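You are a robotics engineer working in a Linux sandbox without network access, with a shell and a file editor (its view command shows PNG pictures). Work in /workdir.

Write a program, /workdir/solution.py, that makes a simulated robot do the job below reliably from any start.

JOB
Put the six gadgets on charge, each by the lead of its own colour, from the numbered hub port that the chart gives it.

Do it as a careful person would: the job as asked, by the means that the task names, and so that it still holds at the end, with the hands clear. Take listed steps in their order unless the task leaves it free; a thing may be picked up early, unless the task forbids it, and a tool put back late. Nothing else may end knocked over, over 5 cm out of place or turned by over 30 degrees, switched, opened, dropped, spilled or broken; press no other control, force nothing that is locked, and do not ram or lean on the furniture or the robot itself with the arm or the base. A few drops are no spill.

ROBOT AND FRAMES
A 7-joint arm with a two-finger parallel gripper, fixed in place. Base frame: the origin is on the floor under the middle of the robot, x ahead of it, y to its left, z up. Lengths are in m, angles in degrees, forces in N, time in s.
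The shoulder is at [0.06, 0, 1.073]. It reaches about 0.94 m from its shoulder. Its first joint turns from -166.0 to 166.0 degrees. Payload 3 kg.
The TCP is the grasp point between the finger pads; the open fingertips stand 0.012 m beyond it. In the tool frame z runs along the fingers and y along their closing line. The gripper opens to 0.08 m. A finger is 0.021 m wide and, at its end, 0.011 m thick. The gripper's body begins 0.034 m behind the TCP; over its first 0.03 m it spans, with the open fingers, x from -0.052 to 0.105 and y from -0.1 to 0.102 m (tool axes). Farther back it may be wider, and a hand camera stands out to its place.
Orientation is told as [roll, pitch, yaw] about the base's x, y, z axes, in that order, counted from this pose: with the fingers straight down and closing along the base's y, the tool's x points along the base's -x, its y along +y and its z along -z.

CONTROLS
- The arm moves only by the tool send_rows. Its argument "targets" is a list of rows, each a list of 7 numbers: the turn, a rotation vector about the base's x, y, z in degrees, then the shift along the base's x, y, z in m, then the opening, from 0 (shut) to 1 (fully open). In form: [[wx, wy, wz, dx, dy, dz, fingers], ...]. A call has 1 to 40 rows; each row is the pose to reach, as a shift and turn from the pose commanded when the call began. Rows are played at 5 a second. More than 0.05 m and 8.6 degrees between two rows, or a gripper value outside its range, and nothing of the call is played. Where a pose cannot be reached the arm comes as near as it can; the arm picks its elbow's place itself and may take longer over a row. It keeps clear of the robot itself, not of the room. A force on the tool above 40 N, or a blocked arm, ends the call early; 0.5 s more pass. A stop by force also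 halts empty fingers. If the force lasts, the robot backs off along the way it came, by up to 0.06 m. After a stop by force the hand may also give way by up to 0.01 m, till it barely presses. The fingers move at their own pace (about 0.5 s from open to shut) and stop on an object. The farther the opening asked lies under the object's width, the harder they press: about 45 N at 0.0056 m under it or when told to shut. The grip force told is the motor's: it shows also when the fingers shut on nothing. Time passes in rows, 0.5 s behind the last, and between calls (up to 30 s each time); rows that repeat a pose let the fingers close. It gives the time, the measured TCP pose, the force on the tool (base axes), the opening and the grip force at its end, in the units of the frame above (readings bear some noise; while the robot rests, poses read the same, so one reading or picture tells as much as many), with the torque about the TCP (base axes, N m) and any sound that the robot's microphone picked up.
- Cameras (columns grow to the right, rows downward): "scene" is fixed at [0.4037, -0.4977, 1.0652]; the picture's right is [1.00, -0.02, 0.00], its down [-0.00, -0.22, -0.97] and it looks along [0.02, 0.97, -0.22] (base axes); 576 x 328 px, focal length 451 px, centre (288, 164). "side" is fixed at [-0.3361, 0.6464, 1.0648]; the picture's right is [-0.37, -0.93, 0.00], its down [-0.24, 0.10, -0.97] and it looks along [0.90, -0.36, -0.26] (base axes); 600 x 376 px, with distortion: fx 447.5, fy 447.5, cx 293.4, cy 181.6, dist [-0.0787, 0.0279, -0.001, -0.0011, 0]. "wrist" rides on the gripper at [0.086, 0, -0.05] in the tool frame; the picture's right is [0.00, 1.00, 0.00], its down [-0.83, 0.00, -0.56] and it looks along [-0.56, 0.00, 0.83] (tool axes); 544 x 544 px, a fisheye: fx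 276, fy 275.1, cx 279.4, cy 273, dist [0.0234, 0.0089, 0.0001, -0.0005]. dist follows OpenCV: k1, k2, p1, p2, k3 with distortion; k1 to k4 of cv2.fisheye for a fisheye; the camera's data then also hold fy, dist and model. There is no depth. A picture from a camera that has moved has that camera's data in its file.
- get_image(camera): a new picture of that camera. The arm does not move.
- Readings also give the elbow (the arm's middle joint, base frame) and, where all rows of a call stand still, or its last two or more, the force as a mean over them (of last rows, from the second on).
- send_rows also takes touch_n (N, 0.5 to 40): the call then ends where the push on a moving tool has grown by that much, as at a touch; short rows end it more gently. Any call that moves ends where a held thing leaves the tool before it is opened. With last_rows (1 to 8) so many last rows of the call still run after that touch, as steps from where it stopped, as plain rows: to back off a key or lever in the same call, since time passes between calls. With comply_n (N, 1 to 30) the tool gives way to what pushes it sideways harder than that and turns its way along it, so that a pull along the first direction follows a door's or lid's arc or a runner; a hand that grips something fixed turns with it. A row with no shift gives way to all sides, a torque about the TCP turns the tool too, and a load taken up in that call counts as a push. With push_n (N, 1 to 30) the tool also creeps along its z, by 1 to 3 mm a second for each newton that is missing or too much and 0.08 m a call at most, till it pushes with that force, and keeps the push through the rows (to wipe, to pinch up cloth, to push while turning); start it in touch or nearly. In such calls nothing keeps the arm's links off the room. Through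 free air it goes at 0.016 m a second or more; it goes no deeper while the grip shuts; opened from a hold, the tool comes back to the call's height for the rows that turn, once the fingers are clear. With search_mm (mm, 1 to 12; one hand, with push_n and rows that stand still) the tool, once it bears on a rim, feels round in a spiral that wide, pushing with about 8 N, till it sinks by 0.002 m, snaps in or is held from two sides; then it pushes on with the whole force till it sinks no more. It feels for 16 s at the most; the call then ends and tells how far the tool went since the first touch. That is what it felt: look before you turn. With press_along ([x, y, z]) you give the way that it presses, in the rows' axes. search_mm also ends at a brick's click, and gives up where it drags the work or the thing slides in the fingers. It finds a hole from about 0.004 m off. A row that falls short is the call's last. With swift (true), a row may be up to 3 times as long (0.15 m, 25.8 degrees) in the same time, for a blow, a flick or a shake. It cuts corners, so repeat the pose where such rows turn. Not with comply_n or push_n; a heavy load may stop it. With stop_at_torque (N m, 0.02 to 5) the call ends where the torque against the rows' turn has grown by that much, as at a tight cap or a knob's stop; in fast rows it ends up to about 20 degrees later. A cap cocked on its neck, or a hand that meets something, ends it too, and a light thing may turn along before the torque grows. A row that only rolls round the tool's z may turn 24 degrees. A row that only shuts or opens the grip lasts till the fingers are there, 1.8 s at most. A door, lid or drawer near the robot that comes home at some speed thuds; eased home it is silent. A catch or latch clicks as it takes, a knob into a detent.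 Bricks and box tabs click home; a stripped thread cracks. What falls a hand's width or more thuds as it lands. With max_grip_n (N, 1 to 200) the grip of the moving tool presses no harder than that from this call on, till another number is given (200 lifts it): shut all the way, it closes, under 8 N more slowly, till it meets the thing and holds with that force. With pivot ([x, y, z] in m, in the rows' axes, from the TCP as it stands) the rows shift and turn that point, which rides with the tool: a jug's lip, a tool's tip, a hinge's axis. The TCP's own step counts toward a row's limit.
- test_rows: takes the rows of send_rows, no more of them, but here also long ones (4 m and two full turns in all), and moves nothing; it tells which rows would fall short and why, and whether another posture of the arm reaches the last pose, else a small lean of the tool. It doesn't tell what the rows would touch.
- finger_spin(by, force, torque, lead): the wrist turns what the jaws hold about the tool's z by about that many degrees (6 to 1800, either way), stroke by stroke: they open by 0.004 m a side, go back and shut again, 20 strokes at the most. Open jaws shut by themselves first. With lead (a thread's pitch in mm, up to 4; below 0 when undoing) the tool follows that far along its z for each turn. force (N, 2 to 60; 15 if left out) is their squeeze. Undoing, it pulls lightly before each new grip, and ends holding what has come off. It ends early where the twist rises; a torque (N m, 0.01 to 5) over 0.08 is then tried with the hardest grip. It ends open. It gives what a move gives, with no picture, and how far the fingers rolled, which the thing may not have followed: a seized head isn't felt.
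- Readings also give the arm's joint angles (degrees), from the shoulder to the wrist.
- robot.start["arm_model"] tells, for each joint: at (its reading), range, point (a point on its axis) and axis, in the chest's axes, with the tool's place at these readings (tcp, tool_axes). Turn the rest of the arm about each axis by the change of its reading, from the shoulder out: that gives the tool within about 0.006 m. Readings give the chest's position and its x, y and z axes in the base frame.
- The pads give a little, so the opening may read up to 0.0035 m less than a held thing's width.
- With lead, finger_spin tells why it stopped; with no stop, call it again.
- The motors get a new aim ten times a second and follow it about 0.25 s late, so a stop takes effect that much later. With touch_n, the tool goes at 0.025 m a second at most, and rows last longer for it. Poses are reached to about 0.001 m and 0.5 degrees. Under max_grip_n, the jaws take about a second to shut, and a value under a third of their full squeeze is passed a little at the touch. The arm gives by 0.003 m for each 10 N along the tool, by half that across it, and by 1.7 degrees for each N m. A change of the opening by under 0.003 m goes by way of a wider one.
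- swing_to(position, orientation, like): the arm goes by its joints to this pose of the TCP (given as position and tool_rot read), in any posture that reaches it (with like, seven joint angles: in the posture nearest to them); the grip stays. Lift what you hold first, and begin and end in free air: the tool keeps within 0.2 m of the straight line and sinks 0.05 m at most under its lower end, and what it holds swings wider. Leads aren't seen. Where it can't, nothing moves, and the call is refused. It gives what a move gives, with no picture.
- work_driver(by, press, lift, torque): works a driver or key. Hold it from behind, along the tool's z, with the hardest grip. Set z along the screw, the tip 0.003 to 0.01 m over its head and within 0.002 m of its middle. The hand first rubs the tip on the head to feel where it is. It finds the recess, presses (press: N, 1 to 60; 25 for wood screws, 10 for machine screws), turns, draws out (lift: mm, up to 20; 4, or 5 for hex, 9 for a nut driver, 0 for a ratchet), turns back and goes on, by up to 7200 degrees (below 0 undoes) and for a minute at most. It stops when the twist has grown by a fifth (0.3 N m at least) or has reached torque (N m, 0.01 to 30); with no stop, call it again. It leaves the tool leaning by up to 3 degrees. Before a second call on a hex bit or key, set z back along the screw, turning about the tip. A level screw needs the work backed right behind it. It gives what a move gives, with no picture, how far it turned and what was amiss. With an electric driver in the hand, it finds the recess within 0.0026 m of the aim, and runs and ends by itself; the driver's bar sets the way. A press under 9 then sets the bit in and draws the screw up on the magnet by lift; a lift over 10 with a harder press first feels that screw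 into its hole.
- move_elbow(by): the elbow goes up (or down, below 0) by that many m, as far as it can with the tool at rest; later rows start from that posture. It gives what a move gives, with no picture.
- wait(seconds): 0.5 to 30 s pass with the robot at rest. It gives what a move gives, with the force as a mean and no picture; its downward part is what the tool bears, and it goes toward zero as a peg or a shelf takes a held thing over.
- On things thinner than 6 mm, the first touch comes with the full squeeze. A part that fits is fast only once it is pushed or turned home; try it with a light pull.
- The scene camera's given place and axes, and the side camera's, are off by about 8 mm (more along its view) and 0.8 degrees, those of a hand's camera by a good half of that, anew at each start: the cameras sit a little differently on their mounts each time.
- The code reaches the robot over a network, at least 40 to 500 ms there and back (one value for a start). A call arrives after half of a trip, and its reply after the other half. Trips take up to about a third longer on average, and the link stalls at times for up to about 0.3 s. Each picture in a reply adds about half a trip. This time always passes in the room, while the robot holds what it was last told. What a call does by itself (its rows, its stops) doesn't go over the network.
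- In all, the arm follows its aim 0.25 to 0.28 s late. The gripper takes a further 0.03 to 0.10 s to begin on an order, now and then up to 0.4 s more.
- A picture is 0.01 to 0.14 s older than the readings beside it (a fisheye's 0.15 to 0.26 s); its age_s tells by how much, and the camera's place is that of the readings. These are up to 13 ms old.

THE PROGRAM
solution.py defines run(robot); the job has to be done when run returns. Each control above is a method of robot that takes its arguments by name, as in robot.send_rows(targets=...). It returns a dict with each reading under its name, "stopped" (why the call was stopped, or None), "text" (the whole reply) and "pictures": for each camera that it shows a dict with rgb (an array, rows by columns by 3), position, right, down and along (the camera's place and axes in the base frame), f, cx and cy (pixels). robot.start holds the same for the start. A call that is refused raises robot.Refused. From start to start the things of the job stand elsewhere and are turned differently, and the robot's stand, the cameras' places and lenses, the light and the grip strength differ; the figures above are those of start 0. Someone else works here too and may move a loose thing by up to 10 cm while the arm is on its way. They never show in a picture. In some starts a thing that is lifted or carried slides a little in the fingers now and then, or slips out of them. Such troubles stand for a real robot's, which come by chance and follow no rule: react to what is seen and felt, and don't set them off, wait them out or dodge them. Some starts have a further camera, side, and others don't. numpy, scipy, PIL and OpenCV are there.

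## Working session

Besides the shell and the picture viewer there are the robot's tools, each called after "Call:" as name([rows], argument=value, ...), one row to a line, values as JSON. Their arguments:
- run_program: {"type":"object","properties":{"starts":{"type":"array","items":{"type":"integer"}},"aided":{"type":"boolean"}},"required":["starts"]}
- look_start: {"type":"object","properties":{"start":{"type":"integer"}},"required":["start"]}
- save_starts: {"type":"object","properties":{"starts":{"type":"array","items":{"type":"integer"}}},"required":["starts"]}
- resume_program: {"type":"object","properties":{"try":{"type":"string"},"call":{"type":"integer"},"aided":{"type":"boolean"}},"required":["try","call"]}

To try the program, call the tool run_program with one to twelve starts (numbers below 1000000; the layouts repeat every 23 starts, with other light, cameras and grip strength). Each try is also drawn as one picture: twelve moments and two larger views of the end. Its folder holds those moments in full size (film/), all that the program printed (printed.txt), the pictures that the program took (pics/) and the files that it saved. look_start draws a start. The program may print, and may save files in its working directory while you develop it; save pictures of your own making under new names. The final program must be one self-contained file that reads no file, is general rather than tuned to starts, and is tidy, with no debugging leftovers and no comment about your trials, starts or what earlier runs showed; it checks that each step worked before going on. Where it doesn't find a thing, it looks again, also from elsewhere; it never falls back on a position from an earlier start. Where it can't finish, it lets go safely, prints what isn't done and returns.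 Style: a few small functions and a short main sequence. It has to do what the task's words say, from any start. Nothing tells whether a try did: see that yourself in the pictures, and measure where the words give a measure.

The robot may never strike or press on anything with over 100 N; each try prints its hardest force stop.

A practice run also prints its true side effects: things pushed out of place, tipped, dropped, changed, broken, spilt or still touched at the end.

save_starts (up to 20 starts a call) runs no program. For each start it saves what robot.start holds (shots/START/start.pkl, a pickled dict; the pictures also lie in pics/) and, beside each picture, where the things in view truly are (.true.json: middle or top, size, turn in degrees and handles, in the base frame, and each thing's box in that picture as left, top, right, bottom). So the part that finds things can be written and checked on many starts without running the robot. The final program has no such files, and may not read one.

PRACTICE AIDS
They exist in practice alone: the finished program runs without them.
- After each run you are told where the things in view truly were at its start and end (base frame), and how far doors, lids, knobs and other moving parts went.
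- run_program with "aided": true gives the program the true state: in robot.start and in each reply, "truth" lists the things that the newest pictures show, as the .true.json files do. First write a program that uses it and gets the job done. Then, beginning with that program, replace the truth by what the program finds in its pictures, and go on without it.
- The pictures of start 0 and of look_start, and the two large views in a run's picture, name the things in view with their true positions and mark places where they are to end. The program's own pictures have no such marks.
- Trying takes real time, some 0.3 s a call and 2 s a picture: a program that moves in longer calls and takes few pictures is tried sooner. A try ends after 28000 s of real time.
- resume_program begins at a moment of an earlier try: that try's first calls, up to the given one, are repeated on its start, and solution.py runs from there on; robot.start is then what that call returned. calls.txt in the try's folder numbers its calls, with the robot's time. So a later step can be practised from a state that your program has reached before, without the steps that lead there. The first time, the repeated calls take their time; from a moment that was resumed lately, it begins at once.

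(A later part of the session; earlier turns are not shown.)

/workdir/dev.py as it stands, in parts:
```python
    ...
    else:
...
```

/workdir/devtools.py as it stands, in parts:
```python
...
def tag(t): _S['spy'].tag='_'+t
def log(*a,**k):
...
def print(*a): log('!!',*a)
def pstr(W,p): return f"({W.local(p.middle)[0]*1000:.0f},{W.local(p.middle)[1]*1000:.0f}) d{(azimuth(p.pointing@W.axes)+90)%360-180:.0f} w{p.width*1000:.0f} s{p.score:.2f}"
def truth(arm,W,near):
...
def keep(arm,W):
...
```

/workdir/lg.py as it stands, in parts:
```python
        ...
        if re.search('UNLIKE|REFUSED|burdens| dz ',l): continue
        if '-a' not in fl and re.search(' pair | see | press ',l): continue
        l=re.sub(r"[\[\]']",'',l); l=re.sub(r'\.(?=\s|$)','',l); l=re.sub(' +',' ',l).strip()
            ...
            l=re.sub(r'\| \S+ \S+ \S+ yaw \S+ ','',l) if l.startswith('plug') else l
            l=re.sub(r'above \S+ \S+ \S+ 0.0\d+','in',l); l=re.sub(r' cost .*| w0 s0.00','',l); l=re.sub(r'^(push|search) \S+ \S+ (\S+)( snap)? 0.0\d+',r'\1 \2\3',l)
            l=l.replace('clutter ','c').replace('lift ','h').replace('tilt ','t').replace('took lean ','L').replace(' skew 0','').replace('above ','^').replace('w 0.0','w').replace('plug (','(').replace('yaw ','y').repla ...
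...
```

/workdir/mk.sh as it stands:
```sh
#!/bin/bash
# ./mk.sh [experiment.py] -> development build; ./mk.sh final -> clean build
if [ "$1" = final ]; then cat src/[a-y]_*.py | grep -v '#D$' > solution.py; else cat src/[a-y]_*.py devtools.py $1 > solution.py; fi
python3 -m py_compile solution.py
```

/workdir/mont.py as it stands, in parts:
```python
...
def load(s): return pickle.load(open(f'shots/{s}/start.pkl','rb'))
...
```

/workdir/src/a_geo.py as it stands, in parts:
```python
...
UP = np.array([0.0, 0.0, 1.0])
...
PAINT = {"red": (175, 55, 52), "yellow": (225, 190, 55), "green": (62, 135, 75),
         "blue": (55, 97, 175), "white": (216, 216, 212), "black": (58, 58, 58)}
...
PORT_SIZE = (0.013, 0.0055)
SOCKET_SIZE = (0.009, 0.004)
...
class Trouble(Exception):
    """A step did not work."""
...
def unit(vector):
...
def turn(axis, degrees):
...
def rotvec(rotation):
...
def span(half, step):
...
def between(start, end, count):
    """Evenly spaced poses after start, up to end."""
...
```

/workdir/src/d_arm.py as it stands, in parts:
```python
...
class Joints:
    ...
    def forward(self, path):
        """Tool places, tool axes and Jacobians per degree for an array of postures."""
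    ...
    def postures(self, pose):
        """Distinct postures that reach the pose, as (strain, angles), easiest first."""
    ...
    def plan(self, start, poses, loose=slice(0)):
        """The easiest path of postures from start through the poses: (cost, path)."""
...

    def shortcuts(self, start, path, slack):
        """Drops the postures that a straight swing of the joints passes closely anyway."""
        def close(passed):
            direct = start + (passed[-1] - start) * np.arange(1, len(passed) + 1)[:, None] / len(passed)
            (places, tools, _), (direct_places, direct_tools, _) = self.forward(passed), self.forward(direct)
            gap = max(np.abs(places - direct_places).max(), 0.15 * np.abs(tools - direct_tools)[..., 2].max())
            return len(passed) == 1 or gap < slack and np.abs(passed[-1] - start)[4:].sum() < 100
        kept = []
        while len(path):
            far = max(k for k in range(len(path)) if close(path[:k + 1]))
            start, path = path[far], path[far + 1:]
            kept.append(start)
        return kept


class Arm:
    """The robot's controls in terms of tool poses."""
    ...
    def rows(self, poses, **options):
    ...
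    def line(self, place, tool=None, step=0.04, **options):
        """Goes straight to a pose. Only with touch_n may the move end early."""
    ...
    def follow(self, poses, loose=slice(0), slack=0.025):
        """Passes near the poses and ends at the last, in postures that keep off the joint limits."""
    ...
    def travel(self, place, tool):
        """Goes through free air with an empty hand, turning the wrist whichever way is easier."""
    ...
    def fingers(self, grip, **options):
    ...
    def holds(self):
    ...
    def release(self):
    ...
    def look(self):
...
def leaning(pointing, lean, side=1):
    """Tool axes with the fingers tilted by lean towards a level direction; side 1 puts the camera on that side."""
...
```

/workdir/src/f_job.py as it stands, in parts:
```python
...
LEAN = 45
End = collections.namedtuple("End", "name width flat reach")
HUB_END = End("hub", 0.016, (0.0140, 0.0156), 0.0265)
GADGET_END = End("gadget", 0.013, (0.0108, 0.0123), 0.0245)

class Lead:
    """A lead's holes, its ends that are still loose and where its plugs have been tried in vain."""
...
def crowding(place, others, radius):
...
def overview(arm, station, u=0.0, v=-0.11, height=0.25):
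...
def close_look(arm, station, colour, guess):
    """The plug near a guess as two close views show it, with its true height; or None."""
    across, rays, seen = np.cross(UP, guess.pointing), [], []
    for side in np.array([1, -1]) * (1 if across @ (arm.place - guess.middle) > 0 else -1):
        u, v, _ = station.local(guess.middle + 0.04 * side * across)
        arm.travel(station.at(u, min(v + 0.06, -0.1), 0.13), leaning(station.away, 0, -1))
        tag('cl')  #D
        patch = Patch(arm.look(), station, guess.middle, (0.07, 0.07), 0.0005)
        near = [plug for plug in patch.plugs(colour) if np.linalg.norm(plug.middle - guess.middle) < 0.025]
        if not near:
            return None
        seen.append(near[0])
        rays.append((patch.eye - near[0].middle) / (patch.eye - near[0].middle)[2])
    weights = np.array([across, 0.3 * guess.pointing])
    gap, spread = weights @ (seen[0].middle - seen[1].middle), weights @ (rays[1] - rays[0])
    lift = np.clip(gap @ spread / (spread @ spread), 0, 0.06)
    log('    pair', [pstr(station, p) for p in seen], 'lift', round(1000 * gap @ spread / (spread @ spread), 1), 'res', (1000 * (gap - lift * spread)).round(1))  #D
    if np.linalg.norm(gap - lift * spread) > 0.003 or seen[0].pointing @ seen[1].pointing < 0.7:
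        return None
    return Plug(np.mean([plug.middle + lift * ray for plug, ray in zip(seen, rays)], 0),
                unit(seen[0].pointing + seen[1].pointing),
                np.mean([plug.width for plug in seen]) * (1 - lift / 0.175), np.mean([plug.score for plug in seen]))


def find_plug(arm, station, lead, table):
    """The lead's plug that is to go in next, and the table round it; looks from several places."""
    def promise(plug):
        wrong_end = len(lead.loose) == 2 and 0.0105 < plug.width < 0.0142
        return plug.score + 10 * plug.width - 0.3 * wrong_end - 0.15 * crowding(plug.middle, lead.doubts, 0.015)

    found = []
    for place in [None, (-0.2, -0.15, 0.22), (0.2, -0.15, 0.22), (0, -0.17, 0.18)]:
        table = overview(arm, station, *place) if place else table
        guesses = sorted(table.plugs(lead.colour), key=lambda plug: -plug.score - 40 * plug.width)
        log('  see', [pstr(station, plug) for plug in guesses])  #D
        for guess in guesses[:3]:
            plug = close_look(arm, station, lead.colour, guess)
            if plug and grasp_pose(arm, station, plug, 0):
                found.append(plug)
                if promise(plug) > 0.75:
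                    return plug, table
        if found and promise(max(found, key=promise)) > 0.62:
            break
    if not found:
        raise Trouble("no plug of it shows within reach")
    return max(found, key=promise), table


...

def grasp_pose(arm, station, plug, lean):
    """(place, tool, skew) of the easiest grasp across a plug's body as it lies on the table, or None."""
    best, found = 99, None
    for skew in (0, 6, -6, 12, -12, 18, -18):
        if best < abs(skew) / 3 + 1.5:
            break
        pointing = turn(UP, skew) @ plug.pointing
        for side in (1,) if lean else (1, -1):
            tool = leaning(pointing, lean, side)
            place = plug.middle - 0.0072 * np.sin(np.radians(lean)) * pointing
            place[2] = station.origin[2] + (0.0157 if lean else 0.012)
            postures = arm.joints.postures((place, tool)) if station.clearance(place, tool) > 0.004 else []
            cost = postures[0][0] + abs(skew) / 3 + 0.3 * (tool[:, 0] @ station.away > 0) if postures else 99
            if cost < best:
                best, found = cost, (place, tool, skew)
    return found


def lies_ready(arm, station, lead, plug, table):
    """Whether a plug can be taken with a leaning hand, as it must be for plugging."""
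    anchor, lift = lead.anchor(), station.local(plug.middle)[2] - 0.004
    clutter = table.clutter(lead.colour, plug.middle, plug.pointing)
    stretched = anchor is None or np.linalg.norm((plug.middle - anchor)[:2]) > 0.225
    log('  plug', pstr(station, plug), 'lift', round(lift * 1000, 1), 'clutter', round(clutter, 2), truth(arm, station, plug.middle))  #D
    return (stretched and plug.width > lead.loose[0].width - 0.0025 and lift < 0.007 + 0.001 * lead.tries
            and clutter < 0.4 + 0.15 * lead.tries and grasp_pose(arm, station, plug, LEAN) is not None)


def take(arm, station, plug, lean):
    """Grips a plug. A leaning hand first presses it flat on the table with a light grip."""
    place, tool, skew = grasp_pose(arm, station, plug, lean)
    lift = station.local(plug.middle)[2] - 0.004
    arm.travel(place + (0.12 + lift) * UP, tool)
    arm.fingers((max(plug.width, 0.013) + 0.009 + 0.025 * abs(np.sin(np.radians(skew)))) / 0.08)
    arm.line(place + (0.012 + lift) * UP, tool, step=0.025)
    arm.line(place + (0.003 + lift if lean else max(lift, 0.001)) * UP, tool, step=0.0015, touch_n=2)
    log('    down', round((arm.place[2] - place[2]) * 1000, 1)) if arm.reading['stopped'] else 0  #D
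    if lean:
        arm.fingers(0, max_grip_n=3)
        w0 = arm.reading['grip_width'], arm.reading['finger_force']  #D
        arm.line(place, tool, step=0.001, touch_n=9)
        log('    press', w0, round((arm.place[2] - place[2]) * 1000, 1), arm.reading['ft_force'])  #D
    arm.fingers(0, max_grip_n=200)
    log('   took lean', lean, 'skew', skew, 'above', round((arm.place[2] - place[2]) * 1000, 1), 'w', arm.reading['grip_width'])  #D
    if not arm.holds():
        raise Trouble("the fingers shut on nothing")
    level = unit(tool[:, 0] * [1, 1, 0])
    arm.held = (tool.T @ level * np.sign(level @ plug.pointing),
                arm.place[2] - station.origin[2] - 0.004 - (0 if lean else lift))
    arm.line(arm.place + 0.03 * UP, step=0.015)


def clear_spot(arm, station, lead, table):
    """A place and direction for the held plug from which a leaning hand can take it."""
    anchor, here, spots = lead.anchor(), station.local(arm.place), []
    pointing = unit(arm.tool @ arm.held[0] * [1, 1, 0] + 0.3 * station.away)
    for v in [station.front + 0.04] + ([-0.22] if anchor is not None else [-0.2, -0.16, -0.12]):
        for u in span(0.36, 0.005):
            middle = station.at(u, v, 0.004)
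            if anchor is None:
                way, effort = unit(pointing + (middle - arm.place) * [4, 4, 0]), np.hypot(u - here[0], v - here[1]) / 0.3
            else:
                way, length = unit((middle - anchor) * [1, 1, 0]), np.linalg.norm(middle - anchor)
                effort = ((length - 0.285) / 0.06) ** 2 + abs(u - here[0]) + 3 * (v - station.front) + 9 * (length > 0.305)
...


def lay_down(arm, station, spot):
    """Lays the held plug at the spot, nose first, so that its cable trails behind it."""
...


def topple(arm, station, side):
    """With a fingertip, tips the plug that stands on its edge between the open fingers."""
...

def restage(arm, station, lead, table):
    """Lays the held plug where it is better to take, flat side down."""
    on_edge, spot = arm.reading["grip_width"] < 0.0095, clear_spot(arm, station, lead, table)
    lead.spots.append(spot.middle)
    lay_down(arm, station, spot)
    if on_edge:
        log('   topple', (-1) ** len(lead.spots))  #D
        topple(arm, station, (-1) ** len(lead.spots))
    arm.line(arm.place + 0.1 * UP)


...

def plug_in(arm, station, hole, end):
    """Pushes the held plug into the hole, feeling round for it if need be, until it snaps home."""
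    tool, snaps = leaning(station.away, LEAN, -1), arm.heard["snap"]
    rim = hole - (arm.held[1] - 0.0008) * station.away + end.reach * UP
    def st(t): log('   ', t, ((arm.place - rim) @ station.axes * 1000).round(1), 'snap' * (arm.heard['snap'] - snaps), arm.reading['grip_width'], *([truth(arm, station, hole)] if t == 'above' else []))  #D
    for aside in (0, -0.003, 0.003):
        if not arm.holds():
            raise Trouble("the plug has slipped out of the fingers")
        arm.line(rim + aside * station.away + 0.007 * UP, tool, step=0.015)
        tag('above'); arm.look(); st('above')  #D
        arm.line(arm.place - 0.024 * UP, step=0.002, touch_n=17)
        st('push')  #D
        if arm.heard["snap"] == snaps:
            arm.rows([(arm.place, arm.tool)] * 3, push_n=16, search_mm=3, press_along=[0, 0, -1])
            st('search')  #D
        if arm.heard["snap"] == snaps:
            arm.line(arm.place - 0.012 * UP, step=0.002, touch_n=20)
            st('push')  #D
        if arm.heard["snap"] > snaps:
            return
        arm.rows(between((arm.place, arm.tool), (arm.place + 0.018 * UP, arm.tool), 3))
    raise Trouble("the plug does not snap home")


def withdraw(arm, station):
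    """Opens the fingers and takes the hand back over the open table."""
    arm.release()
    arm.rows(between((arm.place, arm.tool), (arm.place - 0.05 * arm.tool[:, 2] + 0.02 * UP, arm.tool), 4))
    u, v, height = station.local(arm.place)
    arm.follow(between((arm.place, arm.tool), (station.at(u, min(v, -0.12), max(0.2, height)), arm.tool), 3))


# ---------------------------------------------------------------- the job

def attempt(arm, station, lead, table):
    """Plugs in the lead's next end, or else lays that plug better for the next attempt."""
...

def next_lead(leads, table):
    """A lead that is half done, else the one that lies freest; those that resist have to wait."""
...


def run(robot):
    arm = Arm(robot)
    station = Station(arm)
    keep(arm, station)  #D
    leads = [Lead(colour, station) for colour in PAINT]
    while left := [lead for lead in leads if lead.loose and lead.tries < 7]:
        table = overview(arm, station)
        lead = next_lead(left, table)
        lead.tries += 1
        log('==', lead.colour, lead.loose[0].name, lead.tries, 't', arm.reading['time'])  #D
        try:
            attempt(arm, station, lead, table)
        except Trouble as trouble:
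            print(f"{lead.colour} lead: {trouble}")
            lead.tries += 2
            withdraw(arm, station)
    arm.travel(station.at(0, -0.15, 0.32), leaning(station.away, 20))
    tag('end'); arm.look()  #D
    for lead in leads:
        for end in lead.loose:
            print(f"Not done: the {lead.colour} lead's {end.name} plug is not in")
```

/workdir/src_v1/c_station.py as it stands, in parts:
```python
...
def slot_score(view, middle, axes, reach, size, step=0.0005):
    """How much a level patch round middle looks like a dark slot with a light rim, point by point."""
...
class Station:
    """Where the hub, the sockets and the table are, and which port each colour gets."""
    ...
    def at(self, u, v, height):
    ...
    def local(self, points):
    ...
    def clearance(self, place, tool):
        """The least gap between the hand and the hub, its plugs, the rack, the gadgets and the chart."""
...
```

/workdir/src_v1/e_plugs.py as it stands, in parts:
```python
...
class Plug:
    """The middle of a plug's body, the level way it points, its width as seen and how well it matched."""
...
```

```bash
cd /workdir && sed -i 's/        out\[-1\]+=. ; .+l\[:120\]/        l=re.sub(r"the commanded pose.*","",l).replace(" lead:",":"); out[-1]+=" ; "+l[:110]/' lg.py && python3 lg.py 019_start3 019_start6 | cut -c1-230
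```

```text
##### 019_start3
23 blue hub 1 ; (-278,-173) d28 w14 s0.88 h1.0 c0.14 t89 ; L45 skew 6 ^1.7 w146 ; in -0 -1 25 y0 t5 ; push -0.4 ; search -9.7 snap
55 blue gadget 1 ; (-98,-200) d171 w11 s0.85 h5.2 c0.39 t98 ; L0 ^5.6 w115 ; spot (-285,-245) d151
73 blue gadget 2 ; (-281,-233) d140 w10 s0.82 h0.4 c0.06 t90 ; L0 ^0.8 w114 ; spot (-335,-220) d140
91 blue gadget 3 ; (-306,-176) d113 w12 s0.84 h0.0 c0.06 t90 ; L45 ^1.4 w116 ; in -1 0 25 y0 t3 ; !! blue: the arm fell short ; spot (-235,-245) d161 ; HEARD pop ; !! blue: the arm fell short
116 blue gadget 6 ; (-197,-169) d-95 w8 s0.87 h3.2 c0.22 t90 ; L0 ^3.3 w066 ; spot (-185,-245) d172 ; topple 1
136 blue gadget 7 ; (-203,-212) d-121 w9 s0.86 h3.0 c0.09 t90 ; L0 ^2.8 w068 ; spot (-315,-245) d146 ; topple -1
157 white hub 1 ; (-29,-74) d-6 w15 s0.86 h4.3 c0.0 t90 ; L45 ^1.8 w147 ; in 0 -0 23 y0 t1 ; push -8.4 snap
190 white gadget 1 ; (183,-188) d175 w12 s0.86 h2.4 c0.25 t90 ; down 8.1 ; L0 ^8.3 w ; !! white: the fingers shut on nothing
207 white gadget 2 ; (181,-188) d174 w11 s0.85 h3.0 c0.74 t90 ; down 8.5 ; L0 ^8.5 w ; !! white: the fingers shut on nothing
224 white gadget 3 ; (181,-188) d175 w11 s0.85 h2.3 c0.73 t90 ; down 8.3 ; L0 ^8.4 w ; !! white: the fingers shut on nothing
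241 white gadget 4 ; (181,-188) d175 w12 s0.85 h2.4 c1.0 t90 ; down 8.3 ; L0 ^8.4 w ; !! white: the fingers shut on nothing
274 white gadget 5 ; (184,-187) d174 w12 s0.85 h0.6 c0.74 t90 ; down 8.3 ; L0 ^8.4 w001 ; !! white: the fingers shut on nothing
307 white gadget 6 ; (184,-188) d175 w12 s0.84 h1.2 c0.8 t90 ; down 8.5 ; L0 ^8.5 w002 ; !! white: the fingers shut on nothing
340 white gadget 7 ; (186,-188) d175 w12 s0.86 h1.2 c0.66 t90 ; down 8.3 ; L0 ^8.3 w ; !! white: the fingers shut on nothing
375 green hub 1 ; (278,-79) d-3 w11 s0.88 h0.8 c0.19 t90 ; L0 ^1.9 w117 ; spot (295,-120) d-8
396 green hub 2 ; (226,-76) d-2 w14 s0.70 h1.2 c1.0 t90 ; down 9.5 ; L0 ^9.2 w015 ; !! green: the fingers shut on nothing
414 green hub 3 ; (211,-78) d0 w15 s0.87 h1.9 c0.89 t90 ; down 4.3 ; L0 ^4.3 w149 ; spot (240,-120) d-8
431 green hub 4 ; (239,-118) d-6 w14 s0.89 h1.3 c0.61 t90 ; L45 ^3.2 w15 ; HEARD thud ; in 0 -0 25 y0 t0 ; push -9.4 snap
461 green gadget 1 ; (40,-170) d153 w11 s0.84 h0.0 c0.29 t90 ; down 4.3 ; L0 ^4.2 w117 ; spot (215,-220) d-140 ; HEARD pop
482 green gadget 2 ; (95,-135) d114 w14 s0.86 h1.7 c0.56 t90 ; down 8.9 ; L0 ^8.9 w001 ; !! green: the fingers shut on nothing
496 green gadget 3 ; (94,-134) d115 w14 s0.86 h0.0 c0.63 t90 ; down 9.1 ; L0 ^9.1 w ; !! green: the fingers shut on nothing
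510 green gadget 4 ; (212,-215) d-1 w12 s0.86 h1.3 c0.41 t90 ; L45 ^0.6 w116 ; in -0 2 24 y0 t1 ; push -2.3 ; search -8.4 snap
550 yellow hub 1 ; (-156,-149) d39 w15 s0.89 h0.7 c0.16 t86 ; down 8.0 ; L45 ^7.9 w148 ; in 0 -1 26 y0 t3 ; push -9.6 snap
581 yellow gadget 1 ; (-24,-157) d155 w10 s0.88 h3.7 c0.64 t87 ; down 9.1 ; L0 ^8.9 w069 ; spot (-165,-245) d151 ; topple -1
602 yellow gadget 2 ; (-160,-218) d141 w12 s0.85 h0.0 c0.12 t90 ; L45 ^1.3 w119 ; in 0 -0 22 y0 t1 ; !! yellow: the arm fell short ; spot (130,-245) d-147 ; HEARD pop
627 yellow gadget 3 ; (85,-209) d-56 w12 s0.88 h3.6 c0.26 t92 ; L45 ^5.4 w069 ; spot (-215,-220) d140 ; topple -1
652 yellow gadget 4 ; (-179,-150) d163 w12 s0.88 h3.1 c0.04 t80 ; L0 ^3.6 w133 ; spot (-120,-245) d160
671 yellow gadget 5 ; (-112,-240) d164 w13 s0.87 h5.8 c0.0 t62 ; L45 ^0.6 w12 ; in 0 -1 21 y0 t16 ; push -1.4 ; search -4.2 ; !! yellow: the arm fell short ; spot (25,-245) d-167 ; HEARD pop
698 yellow gadget 6 ; (8,-214) d45 w11 s0.79 h0.6 c0.17 t90 ; down 11.8 ; L0 ^11.7 w002 ; !! yellow: the fingers shut on nothing
712 yellow gadget 7 ; (14,-205) d53 w12 s0.83 h0.5 c0.17 t90 ; down 2.8 ; L0 ^3.4 w117 ; spot (75,-245) d-157
732 red hub 1 ; (-56,-154) d30 w15 s0.88 h1.8 c0.26 t90 ; L45 ^2.1 w144 ; in -1 2 25 y-1 t3 ; push -9.1 snap
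765 red gadget 1 ; (-53,-168) d151 w11 s0.83 h0.0 c0.13 t90 ; L0 ^1.0 w116 ; spot (35,-245) d-153
782 red gadget 2 ; (31,-237) d-173 w11 s0.84 h0.0 c0.13 t91 ; L45 ^1.1 w114 ; in 1 -0 21 y0 t3 ; push -6 snap
805 black hub 1 ; (102,-158) d1 w16 s0.84 h0.0 c0.34 ; L45 ^2.1 w149 ; in ; push -9.2 snap
835 black gadget 1 ; (134,-176) d157 w12 s0.79 h0.0 c0.13 ; L0 ^1.3 w118 ; spot (225,-245) d-151 ; HEARD pop
856 black gadget 2 ; (224,-244) d-151 w12 s0.80 h0.0 c0.11 ; L45 ^1.9 w116 ; in ; push -5.2 snap ; !! Not done: the yellow leads gadget plug is not in ; !! Not done: the blue leads gadget plug is not in ; !! Not done: the white le
##### 019_start6
26 blue hub 1 ; (-306,-24) d17 w15 s0.85 h1.3 c0.04 t90 ; L45 ^3.6 w15 ; in -2 1 26 y1 t1 ; push -2 ; search -11.1 snap
57 blue gadget 1 ; (-192,-157) d-162 w11 s0.87 h1.3 c0.39 t90 ; down 7.9 ; L0 ^8.0 w001 ; !! blue: the fingers shut on nothing
74 blue gadget 2 ; (-200,-158) d-161 w11 s0.87 h0.1 c0.24 t90 ; down 8.1 ; L0 ^8.1 w ; !! blue: the fingers shut on nothing
91 blue gadget 3 ; (-206,-161) d-163 w11 s0.86 h0.4 c0.07 t90 ; L0 ^1.6 w119 ; spot (-290,-244) d150
111 blue gadget 4 ; (-261,-157) d-177 w11 s0.86 h1.2 c0.08 t90 ; L0 ^1.2 w118 ; spot (-335,-220) d140
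129 blue gadget 5 ; (-294,-157) d171 w11 s0.87 h0.6 c0.07 t90 ; L0 ^2.1 w114 ; spot (-245,-244) d159
146 blue gadget 6 ; (-241,-203) d-176 w11 s0.86 h1.1 c0.09 t90 ; L0 ^1.5 w117 ; spot (-10,-244) d-150
163 blue gadget 7 ; (-36,-194) d-125 w11 s0.87 h2.2 c0.24 t87 ; L0 ^2.0 w114 ; spot (20,-244) d-145
182 green hub 1 ; (255,-104) d-1 w15 s0.89 h2.0 c0.52 t90 ; L45 ^2.8 w148 ; in -1 1 24 y-1 t0 ; push -3.8 ; search -11 snap
214 green gadget 1 ; (120,-187) d172 w11 s0.86 h0.8 c0.38 t90 ; down 3.4 ; L0 ^3.4 w119 ; spot (190,-244) d-147
234 green gadget 2 ; (189,-237) d-160 w11 s0.87 h1.4 c0.19 t90 ; L45 ^0.5 w119 ; in 1 2 22 y0 t0 ; !! green: the arm fell short ; spot (-35,-244) d165 ; STOP swing_to the held thing left the tool;  ; !! green: the arm was stopped 
257 green gadget 5 ; !! green: no plug of it shows within reach
268 yellow hub 1 ; (-173,-172) d-1 w15 s0.90 h1.3 c0.27 t90 ; L45 ^2.5 w148 ; in 0 -1 23 y1 t0 ; !! yellow: the arm fell short ; spot (-15,-120) d-7 ; STOP swing_to the held thing left the tool;  ; !! yellow: the arm was stopped (
300 yellow hub 4 ; (-72,-175) d-168 w12 s0.82 h4.1 c0.58 t80 ; down 6.5 ; L0 ^6.8 w112 ; spot (-140,-200) d-179
320 yellow hub 5 ; (-140,-196) d171 w12 s0.86 h1.2 c0.11 t87 ; L0 ^-0.3 w115 ; spot (-190,-200) d157
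337 yellow hub 6 ; (-189,-198) d153 w12 s0.86 h0.6 c0.12 t90 ; L0 ^1.1 w115 ; spot (-220,-160) d131
354 yellow hub 7 ; (-218,-158) d132 w12 s0.88 h0.7 c0.04 t85 ; L0 ^0.1 w117 ; spot (-250,-120) d106
372 red hub 1 ; (21,-97) d14 w15 s0.89 h1.5 c0.18 t90 ; L45 ^2.3 w145 ; in 2 2 28 y-1 t1 ; push -7.9 ; search -8 ; push -7.9 ; in -1 -3 27 y0 t0 ; push -3.4 ; search -9.1 ; push -8.9 ; in -1 3 27 y0 t2 ; push -3.3 ; search -8.8 ; 
421 black hub 1 ; (98,-136) d-98 w15 s0.73 h1.8 c0.16 ; down 7.8 ; L45 skew 12 ^8.6 w001 ; !! black: the fingers shut on nothing
445 black hub 2 ; (98,-131) d-99 w14 s0.85 h0.0 c0.19 ; down 7.8 ; L45 skew 18 ^8.3 w ; !! black: the fingers shut on nothing
463 black hub 3 ; (99,-132) d-95 w14 s0.81 h0.0 c0.26 ; down 8.0 ; L45 skew 18 ^8.5 w ; !! black: the fingers shut on nothing
481 black hub 4 ; (99,-132) d-95 w14 s0.78 h0.0 c0.21 ; down 7.8 ; L45 skew 18 ^8.3 w004 ; !! black: the fingers shut on nothing
527 black hub 5 ; (100,-151) d-81 w12 s0.67 h1.9 c0.17 ; down 8.2 ; L0 ^8.3 w ; !! black: the fingers shut on nothing
565 red hub 2 ; (-1,-143) d-128 w15 s0.73 h15.2 c0.19 t38 ; L0 ^15.8 w15 ; spot (50,-200) d-118
582 red hub 3 ; (39,-201) d-136 w15 s0.75 h17.3 c0.7 t39 ; L0 ^17.8 w151 ; spot (25,-244) d-130 ; !! red: the arm fell short
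619 red hub 6 ; (15,-236) d-163 w15 s0.77 h15.5 c0.09 t38 ; L0 ^15.6 w151 ; spot (-30,-244) d-167
636 red hub 7 ; (-28,-245) d169 w14 s0.75 h16.8 c0.09 t36 ; L0 ^17.5 w148 ; spot (80,-244) d-171
657 black hub 6 ; (100,-133) d-95 w14 s0.75 h0.0 c0.21 ; down 7.9 ; L45 skew 18 ^8.4 w001 ; !! black: the fingers shut on nothing
701 black hub 7 ; (101,-134) d-95 w14 s0.73 h2.0 c0.21 ; down 7.9 ; L45 skew 12 ^8.2 w001 ; !! black: the fingers shut on nothing
737 white hub 1 ; (-101,-96) d-10 w15 s0.85 h3.3 c0.06 t90 ; L45 ^1.9 w148 ; in -1 1 24 y1 t1 ; push -9.2 snap
768 white gadget 1 ; (111,-184) d-171 w11 s0.78 h5.2 c0.81 t80 ; L0 ^5.4 w114 ; spot (290,-244) d-150
790 white gadget 2 ; (231,-154) d-117 w11 s0.80 h1.8 c0.04 t90 ; L0 ^0.8 w119 ; spot (240,-244) d-160
809 white gadget 3 ; (229,-223) d-143 w11 s0.74 h2.4 c0.0 t90 ; L45 ^1.7 w12 ; in 1 1 22 y0 t0 ; !! white: the arm fell short ; spot (335,-220) d-140 ; HEARD pop ; !! white: the arm fell short
844 white gadget 6 ; (302,-167) d-29 w12 s0.78 h1.1 c0.6 t90 ; L45 ^1.5 w114 ; in -0 0 25 y0 t1 ; push -10.5 snap ; !! Not done: the red leads hub plug is not in ; !! Not done: the red leads gadget plug is not in ; !! Not done: th
```

```bash
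cd /workdir && python3 ovs.py 2 019_start0:52 70 88 123 019_start21:237 259
```

```text
(no output)
```

View /workdir/v/a.png

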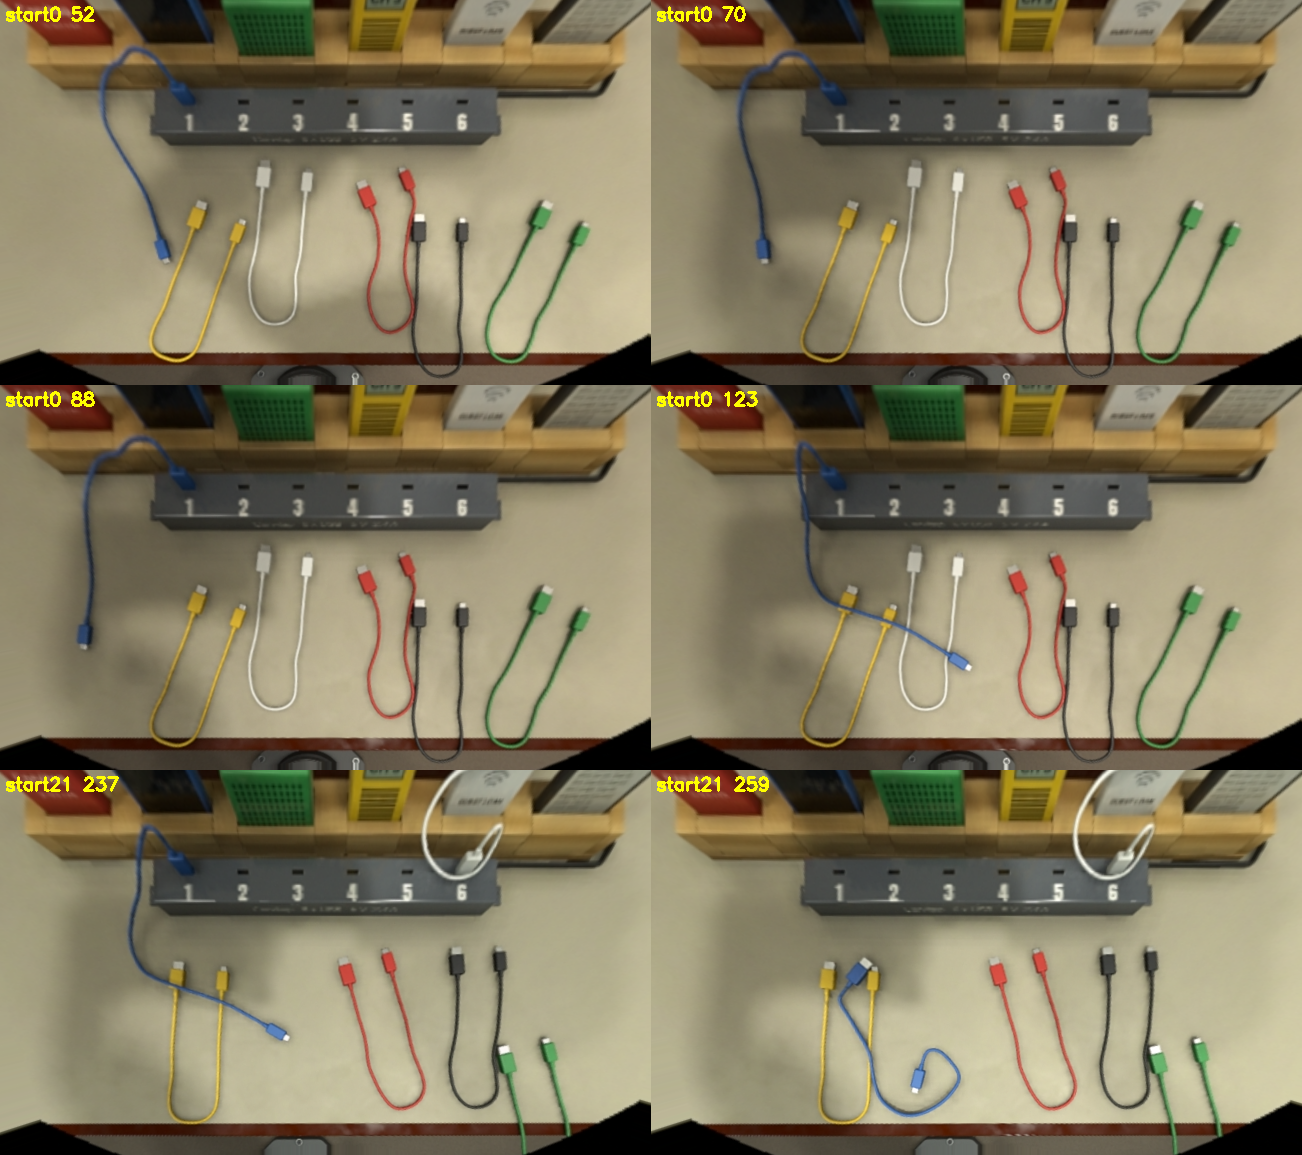

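```bash
cd /workdir && sed -n 246,257p runs/019_start21/calls.txt | cut -c1-260; python3 - <<'EOF'
import pickle
s=pickle.load(open('shots/0/start.pkl','rb')); print(s['arm_model']['range'])
EOF
grep -h -E 'press' runs/019_start0/log.txt runs/019_start13/log.txt | head -14; grep -h dz runs/019_*/log.txt | cut -c1-30; python3 ovs.py 2 019_start3:190 019_start6:421 019_start6:57 019_start13:55
```

```text
246 405.2 s send_rows
247 406.2 s send_rows
248 407.4 s send_rows
249 409.9 s swing_to
250 415.9 s swing_to
251 417.4 s swing_to
252 418.9 s send_rows
253 421.0 s send_rows
254 422.1 s send_rows
255 423.3 s send_rows
256 425.6 s swing_to
257 427.9 s swing_to
[[-164.0, 164.0], [-99.0, 99.0], [-164.0, 164.0], [6.0, 174.0], [-164.0, 164.0], [-33.0, 179.0], [-209.0, 119.0]]
 33     press (0.0156, 5.3) 4.8 [0.0, 0.5, -0.2]
134     press (0.0123, 5.7) 3.2 [-0.3, 0.0, 1.3]
159     press (0.0154, 5.6) 2.8 [-3.0, -0.3, 7.3]
190     press (0.0123, 5.3) 4.3 [0.4, 0.5, 0.4]
225     press (0.0156, 5.0) 5.1 [-0.2, -0.4, 0.4]
327     press (0.0122, 5.1) 4.0 [-0.6, 0.4, -0.2]
356     press (0.0157, 5.4) 3.8 [0.6, 0.1, -0.4]
408     press (0.0123, 5.3) 2.0 [2.2, -0.1, 6.1]
438     press (0.0153, 5.9) 3.9 [1.6, -0.9, 7.5]
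471     press (0.0123, 4.0) 2.0 [-1.1, 0.3, 6.9]
496     press (0.0156, 6.1) 2.4 [-1.4, -1.8, 7.7]
545     press (0.0119, 3.7) 1.2 [-1.2, 1.4, 5.6]
 34     press (0.0157, 3.1) 1.8 [-0.9, -0.8, 4.5]
149     press (0.0124, 2.1) -0.3 [-0.4, 0.4, 2.0]
 17 dz 0.7 front -0.284 {'blue
 17 dz -1.3 front -0.283 {'blu
 22 dz 0.7 front -0.285 {'blue
 18 dz 0.5 front -0.285 {'blue
 22 dz -0.3 front -0.284 {'blu
```

View /workdir/v/a.png

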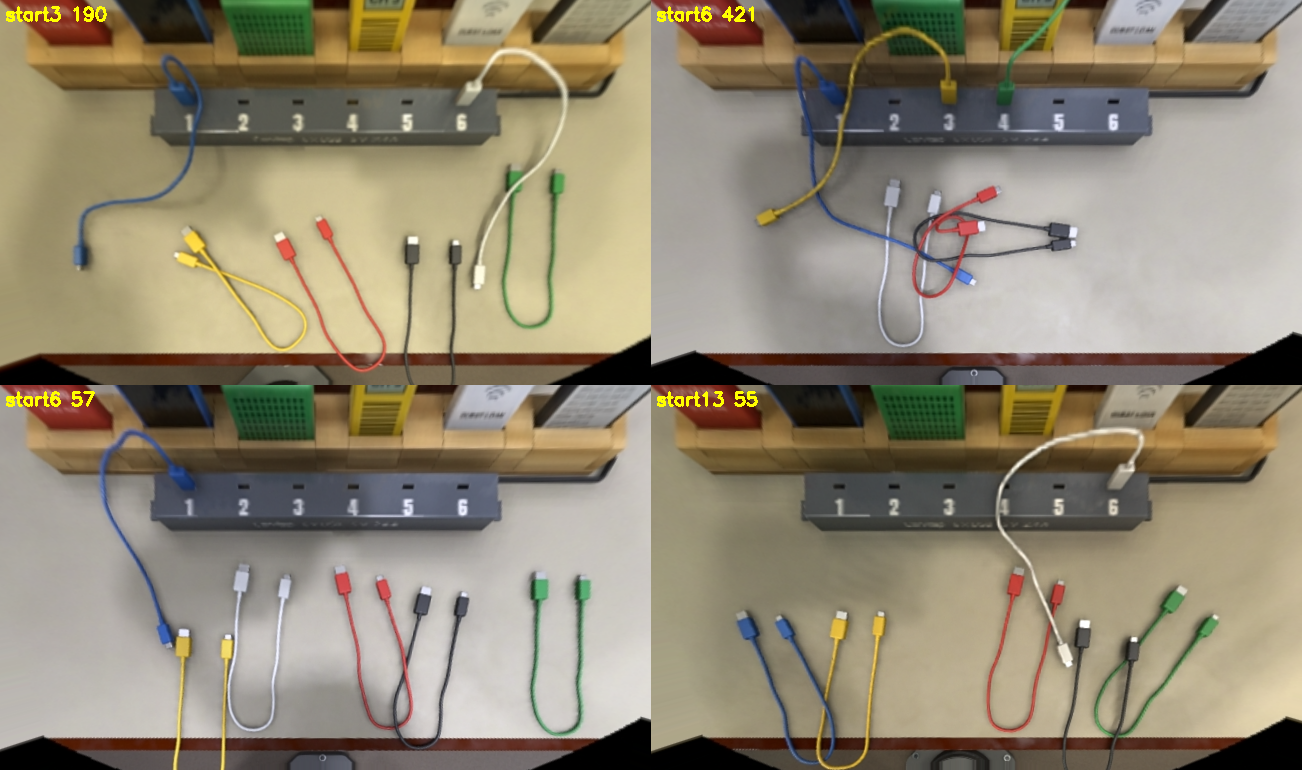

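```bash
cd /workdir && python3 - <<'EOF'
s=open('src/f_job.py').read()
def rep(a,b,n=1):
    global s
    assert s.count(a)>=1,a
    s=s.replace(a,b)
def fn(name,new):
    global s
    i=s.index('def '+name+'('); j=s.find('\n\n\n',i); j=len(s) if j<0 else j
    s=s[:i]+new.strip('\n')+s[j:]
rep('''"name width flat reach")
HUB_END = End("hub", 0.016, (0.0140, 0.0156), 0.0265)
GADGET_END = End("gadget", 0.013, (0.0108, 0.0123), 0.0245)''','''"name slot seen flat reach")
HUB_END = End("hub", PORT_SIZE, 0.0128, (0.0140, 0.0156), 0.0285)
GADGET_END = End("gadget", SOCKET_SIZE, 0.0095, (0.0108, 0.0123), 0.0265)''')
rep('''    return Plug(np.mean([plug.middle + lift * ray for plug, ray in zip(seen, rays)], 0),
                unit(seen[0].pointing + seen[1].pointing),
''','''    middle = np.mean([plug.middle + lift * ray for plug, ray in zip(seen, rays)], 0)
    return Plug(middle - min(lift, 0.003 if colour == "white" else 0.001) * UP, unit(seen[0].pointing + seen[1].pointing),
''')
rep("0.0105 < plug.width < 0.0142","0.0095 < plug.width < 0.0135")
fn('grasp_pose','''
def grasp_pose(arm, station, plug, lean):
    """(place, tool, skew) of the easiest grasp across a plug's body as it lies on the table, or None."""
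    best, found = 99, None
    for skew in (0, 6, -6, 12, -12, 18, -18):
        if best < abs(skew) / 3 + 1.5:
            break
        for side in (1,) if lean else (1, -1):
            tool = leaning(turn(UP, skew) @ plug.pointing, lean, side)
            place = plug.middle - 0.01 * np.sin(np.radians(lean)) * plug.pointing
            place[2] = station.origin[2] + (0.0157 if lean else 0.012)
            for strain, angles in arm.joints.postures((place, tool))[:station.clearance(place, tool) > 0.004 and 1 or 0]:
                cost = strain + abs(skew) / 3 + (0 if lean else 3 * arm.joints.winding(angles) ** 2)
                if cost < best:
                    best, found = cost, (place, tool, skew)
    return found
'''.replace("arm.joints.postures((place, tool))[:station.clearance(place, tool) > 0.004 and 1 or 0]","arm.joints.postures((place, tool))[:1] if station.clearance(place, tool) > 0.004 else []"))
fn('lies_ready','''
def lies_ready(arm, station, lead, plug, table):
    """Whether a plug can be taken with a leaning hand, as it must be for plugging."""
    anchor, clutter = lead.anchor(), table.clutter(lead.colour, plug.middle, plug.pointing)
    stretched = anchor is None or np.linalg.norm((plug.middle - anchor)[:2]) > 0.15
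    log('  plug', pstr(station, plug), 'lift', round((station.local(plug.middle)[2] - 0.004) * 1000, 1), 'clutter', round(clutter, 2), truth(arm, station, plug.middle))  #D
    return (stretched and plug.width > lead.loose[0].seen and clutter < 0.4 + 0.15 * lead.tries
            and grasp_pose(arm, station, plug, LEAN) is not None)


def land(arm, station, place, tool, pointing):
    """Lowers the open fingers round a plug; tells whether the way was free.

    If a finger meets something, they go down farther along the plug and shove it aside.
    """
    for shift in np.outer([0, 0.022, -0.022, 0.04, -0.04], pointing):
        if shift.any() and station.clearance(place + shift, tool) < 0.004:
            continue
        arm.line(place + shift + 0.011 * UP, tool, step=0.025)
        arm.line(place + shift, tool, step=0.0015, touch_n=2)
        log('    down', round(shift @ pointing * 1000), round((arm.place[2] - place[2]) * 1000, 1)) if arm.reading['stopped'] or shift.any() else 0  #D
        if arm.place[2] < place[2] + 0.0035:
            if shift.any():
                arm.line(arm.place - shift + 0.0005 * UP, step=0.005, touch_n=6)
            return not shift.any()
        arm.line(arm.place + 0.005 * UP)
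    raise Trouble("the fingers find no room beside the plug")
''')
fn('take','''
def take(arm, station, plug, lean):
    """Grips a plug; tells whether it lay undisturbed. A leaning hand presses it flat with a light grip first."""
    place, tool, skew = grasp_pose(arm, station, plug, lean)
    lift = station.local(plug.middle)[2] - 0.004
    arm.travel(place + (0.12 + lift) * UP, tool)
    arm.fingers((max(plug.width, 0.013) + 0.009 + 0.025 * abs(np.sin(np.radians(skew)))) / 0.08)
    free = land(arm, station, place + max(lift, 0.0025 if lean else 0.001) * UP, tool, plug.pointing)
    if lean:
        tag('pre'); arm.look(); t0 = truth(arm, station, plug.middle)  #D
        arm.fingers(0, max_grip_n=2)
        w0 = arm.reading['grip_width'], arm.reading['finger_force']  #D
        arm.rows(between((arm.place, arm.tool), (place - 0.4 * lift * plug.pointing, tool), 5))
        log('    press', w0, round((arm.place[2] - place[2]) * 1000, 1), arm.reading['ft_force'], t0)  #D
    arm.fingers(0, max_grip_n=200)
    log('   took lean', lean, 'skew', skew, 'above', round((arm.place[2] - place[2]) * 1000, 1), 'w', arm.reading['grip_width'])  #D
    if not arm.holds():
        raise Trouble("the fingers shut on nothing")
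    level = unit(tool[:, 0] * [1, 1, 0])
    arm.held = (tool.T @ level * np.sign(level @ plug.pointing),
                arm.place[2] - station.origin[2] - 0.004 - (0 if lean else lift))
    arm.line(arm.place + 0.03 * UP, step=0.015)
    return free
''')
fn('clear_spot','''
def clear_spots(arm, station, lead, table):
    """Places and directions for the held plug from which a leaning hand can take it, best first."""
    anchor, here, spots = lead.anchor(), station.local(arm.place), []
    pointing = unit(arm.tool @ arm.held[0] * [1, 1, 0] + 0.3 * station.away)
    for v in [station.front + 0.035] + ([-0.22] if anchor is not None else [-0.2, -0.16, -0.12]):
        for u in span(0.36, 0.005):
            middle = station.at(u, v, 0.004)
            if anchor is None:
                way, effort = unit(pointing + (middle - arm.place) * [4, 4, 0]), np.hypot(u - here[0], v - here[1]) / 0.3
            else:
                way, length = unit((middle - anchor) * [1, 1, 0]), np.linalg.norm(middle - anchor)
                effort = ((length - 0.285) / 0.06) ** 2 + abs(u - here[0]) + 3 * (v - station.front) + 9 * (length > 0.305)
            cost = effort + 0.5 * crowding(middle, lead.spots, 0.03) + 1.5 * table.clutter(lead.colour, middle, way)
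            spots.append((cost, Plug(middle, way, 0, cost)))
    best = []
    for cost, spot in sorted(spots, key=lambda entry: entry[0]):
        if cost < 9 and crowding(spot.middle, best, 0.015) < 0.5:
            best.append(spot.middle)
            if grasp_pose(arm, station, spot, LEAN):
                yield spot
''')
fn('lay_down','''
def way_to_spot(arm, station, spot):
    """Poses that bring the held plug, nose first, over a spot."""
    (way, height), here = arm.held, station.local(arm.place)
    tool, poses = leaning(spot.pointing, np.degrees(np.arcsin(way[2])), np.sign(way[0])), [(arm.place, arm.tool)]
    if here[1] > -0.05:
        poses += between(poses[-1], (station.at(here[0], -0.12, here[2] + 0.02), leaning(station.away, 0, -1)), 4)
    return poses[1:] + between(poses[-1], (spot.middle + (height + 0.03) * UP, tool), 4)


def lay_down(arm, station, lead, table):
    """Lays the held plug on a clear spot. A tied cable is drawn straight first, or it would spring back."""
    spot = next((spot for spot in clear_spots(arm, station, lead, table)
                 if arm.joints.can_follow(arm.angles, way_to_spot(arm, station, spot))), None)
    if spot is None:
        raise Trouble("there is no room to lay the plug")
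    log('   spot', pstr(station, spot))  #D
    lead.spots.append(spot.middle)
    arm.follow(way_to_spot(arm, station, spot))
    if lead.anchor() is not None:
        slack = 0.34 - np.linalg.norm(spot.middle - lead.anchor())
        arm.line(arm.place + slack * spot.pointing - 0.01 * UP, step=0.003, touch_n=1.5)
        log('   taut', round(np.linalg.norm((arm.place - lead.anchor())[:2]), 3), arm.reading['ft_force']) if arm.reading['stopped'] else 0  #D
    arm.line(spot.middle + (arm.held[1] + 0.008) * UP, step=0.015)
    arm.line(spot.middle + arm.held[1] * UP, step=0.002, touch_n=2)
    arm.release()
''')
fn('restage','''
def restage(arm, station, lead, table):
    """Lays the held plug where it is better to take, flat side down."""
    on_edge = arm.reading["grip_width"] < 0.0095
    lay_down(arm, station, lead, table)
    if on_edge:
        log('   topple', (-1) ** len(lead.spots))  #D
        topple(arm, station, (-1) ** len(lead.spots))
    arm.line(arm.place + 0.1 * UP)
''')
fn('plug_in','''
def plug_in(arm, station, hole, end):
    """Pushes the held plug into the hole until it snaps home; feels round for the hole if need be."""
    tool, snaps = leaning(station.away, LEAN, -1), arm.heard["snap"]
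    rim = hole - (arm.held[1] - 0.0008) * station.away + end.reach * UP
    def st(t): log('   ', t, ((arm.place - rim) @ station.axes * 1000).round(1), 'snap' * (arm.heard['snap'] - snaps), arm.reading['grip_width'], *([truth(arm, station, hole)] if t == 'above' else []))  #D

    def push(depth, force):
        arm.rows(between((arm.place, arm.tool), (arm.place - depth * UP, arm.tool), int(depth / 0.002)), touch_n=force)
        st('push')  #D
        return arm.heard["snap"] > snaps

    def search():
        arm.rows([(arm.place, arm.tool)] * 3, push_n=16, search_mm=3, press_along=[0, 0, -1])
        st('search')  #D
        return arm.heard["snap"] > snaps or push(0.012, 20)

    def regrip():
        log('   regrip')  #D
        arm.fingers((arm.reading["grip_width"] + 0.005) / 0.08)
        arm.rows([(arm.place + 0.005 * UP, arm.tool)])
        arm.fingers(0)
        return arm.holds() and push(0.012, 20)

    for aside in (0, -0.003, 0.003):
        if not arm.holds():
            raise Trouble("the plug has slipped out of the fingers")
        arm.line(rim + aside * station.away + 0.007 * UP, tool, step=0.015)
        tag('above'); arm.look(); st('above')  #D
        if push(0.026, 17) or search() or arm.place[2] < rim[2] - 0.008 and regrip():
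            return
        arm.rows(between((arm.place, arm.tool), (arm.place + 0.018 * UP, arm.tool), 3))
    raise Trouble("the plug does not snap home")
''')
rep('''        take(arm, station, plug, lean)
        if lean and end''','''        if take(arm, station, plug, lean) and lean and end''')
rep('''def next_lead(''','''def inspect(arm, station, leads):
    """Looks at the holes that should hold a plug; an end whose hole shows empty counts as loose again."""
    views = []
    for u in (-0.2, 0, 0.2):
        arm.travel(station.at(u, -0.06, 0.29), leaning(station.away, 40))
        tag('insp')  #D
        views.append(arm.look())
    for lead in leads:
        slots = {end: max(slot_score(view, hole, station.axes, (0.002, 0.002), end.slot)[0].max() for view in views)
                 for end, hole in lead.holes.items()}
        log('   inspect', lead.colour, [(end in lead.loose, round(float(x), 2)) for end, x in slots.items()])  #D
        lead.loose = [end for end in lead.holes if end in lead.loose or slots[end] > 0.7]


def next_lead(''')
fn('run','''
def run(robot):
    arm = Arm(robot)
    station = Station(arm)
    keep(arm, station)  #D
    leads = [Lead(colour, station) for colour in PAINT]
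    while left := [lead for lead in leads if lead.loose and lead.tries < 7]:
        table = overview(arm, station)
        lead = next_lead(left, table)
        lead.tries += 1
        log('==', lead.colour, lead.loose[0].name, lead.tries, 't', arm.reading['time'])  #D
        try:
            attempt(arm, station, lead, table)
        except Trouble as trouble:
            print(f"{lead.colour} lead: {trouble}")
            lead.tries += 2
            withdraw(arm, station)
        if arm.heard.pop("pop", 0) or not any(lead.loose and lead.tries < 7 for lead in leads):
            inspect(arm, station, leads)
    arm.travel(station.at(0, -0.15, 0.32), leaning(station.away, 20))
    tag('end'); arm.look()  #D
    for lead in leads:
        for end in lead.loose:
            print(f"Not done: the {lead.colour} lead's {end.name} plug is not in")
''')
open('src/f_job.py','w').write(s+('' if s.endswith('\n') else '\n'))

s=open('src/d_arm.py').read()
rep('''    def shortcuts(self''','''    def winding(self, angles):
        """-1 to 1: where the wrist's roll stands in its range."""
        return (2 * angles[6] - self.low[6] - self.high[6]) / (self.high[6] - self.low[6])

    def can_follow(self, start, poses):
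        """Whether the arm gets through the poses without turning the hand the long way round."""
        try:
            tools = self.forward(self.plan(start, poses)[1])[1]
        except Trouble:
            return False
        return all(np.linalg.norm(rotvec(tool @ wanted.T)) < 0.5 for tool, (_, wanted) in zip(tools, poses))

    def shortcuts(self''')
open('src/d_arm.py','w').write(s)
EOF
./mk.sh && sed -i 's/ pair | see | press /  *pair | see | press |inspect/; s/ cost .\*| w0 s0.00/ w0 s(?=\\d)/' lg.py && grep -n "pair" lg.py
```

```text
9:        if '-a' not in fl and re.search('  *pair | see | press |inspect',l): continue
```

```bash
cd /workdir && sed -i 's/plug.middle - 0.01 \* np.sin/plug.middle - 0.009 * np.sin/; s/0.0156), 0.0285)/0.0156), 0.0278)/; s/0.0123), 0.0265)/0.0123), 0.0258)/' src/f_job.py && ./mk.sh && sed -n '/372 ==/,/421 ==/p' runs/019_start6/log.txt | cut -c1-150; python3 show.py v/a.png 1 3 $(ls runs/019_start6/*_above.pkl | awk -F/ '$3>"372" && $3<"421"')
```

```text
372 == red hub 1 t 660.5
372   see ['(22,-98) d13 w14 s0.84', '(63,-105) d21 w11 s0.80']
376     pair ['(21,-96) d13 w14 s0.89', '(20,-96) d15 w16 s0.89'] lift 1.5 res [-0.  0.]
376   plug (21,-97) d14 w15 s0.89 lift 1.5 clutter 0.18 | [-0.  4. -2.] yaw 14 tilt 90
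384     press (0.0157, 3.6) 2.5 [-1.5, 2.9, 5.9]
385    took lean 45 skew 0 above 2.3 w 0.0145
394     above [1.  1.4 8. ]  0.0145 | [ 2.  2. 28.] yaw -1 tilt 1
395     push [ 0.6 -0.6 -7.9]  0.0145
396     search [ 0.9 -1.3 -8. ]  0.0145
397     push [ 0.9 -1.3 -7.9]  0.0145
400     above [-0.1 -4.   7.4]  0.0145 | [-1. -3. 27.] yaw 0 tilt 0
401     push [-0.5 -3.  -3.4]  0.0145
402     search [ 1.  -0.6 -9.1]  0.0145
403     push [ 0.9 -0.6 -8.9]  0.0145
406     above [-0.4  2.   6.6]  0.0145 | [-1.  3. 27.] yaw 0 tilt 2
407     push [ 0.7  3.4 -3.3]  0.0145
408     search [ 0.1 -0.6 -8.8]  0.0145
409     push [ 0.2 -0.6 -8.7]  0.0145
410 !! red lead: the plug does not snap home
410    spot (-15,-120) d-30 w0 s0.00 cost 0.44
421 == black hub 1 t 767.9
```

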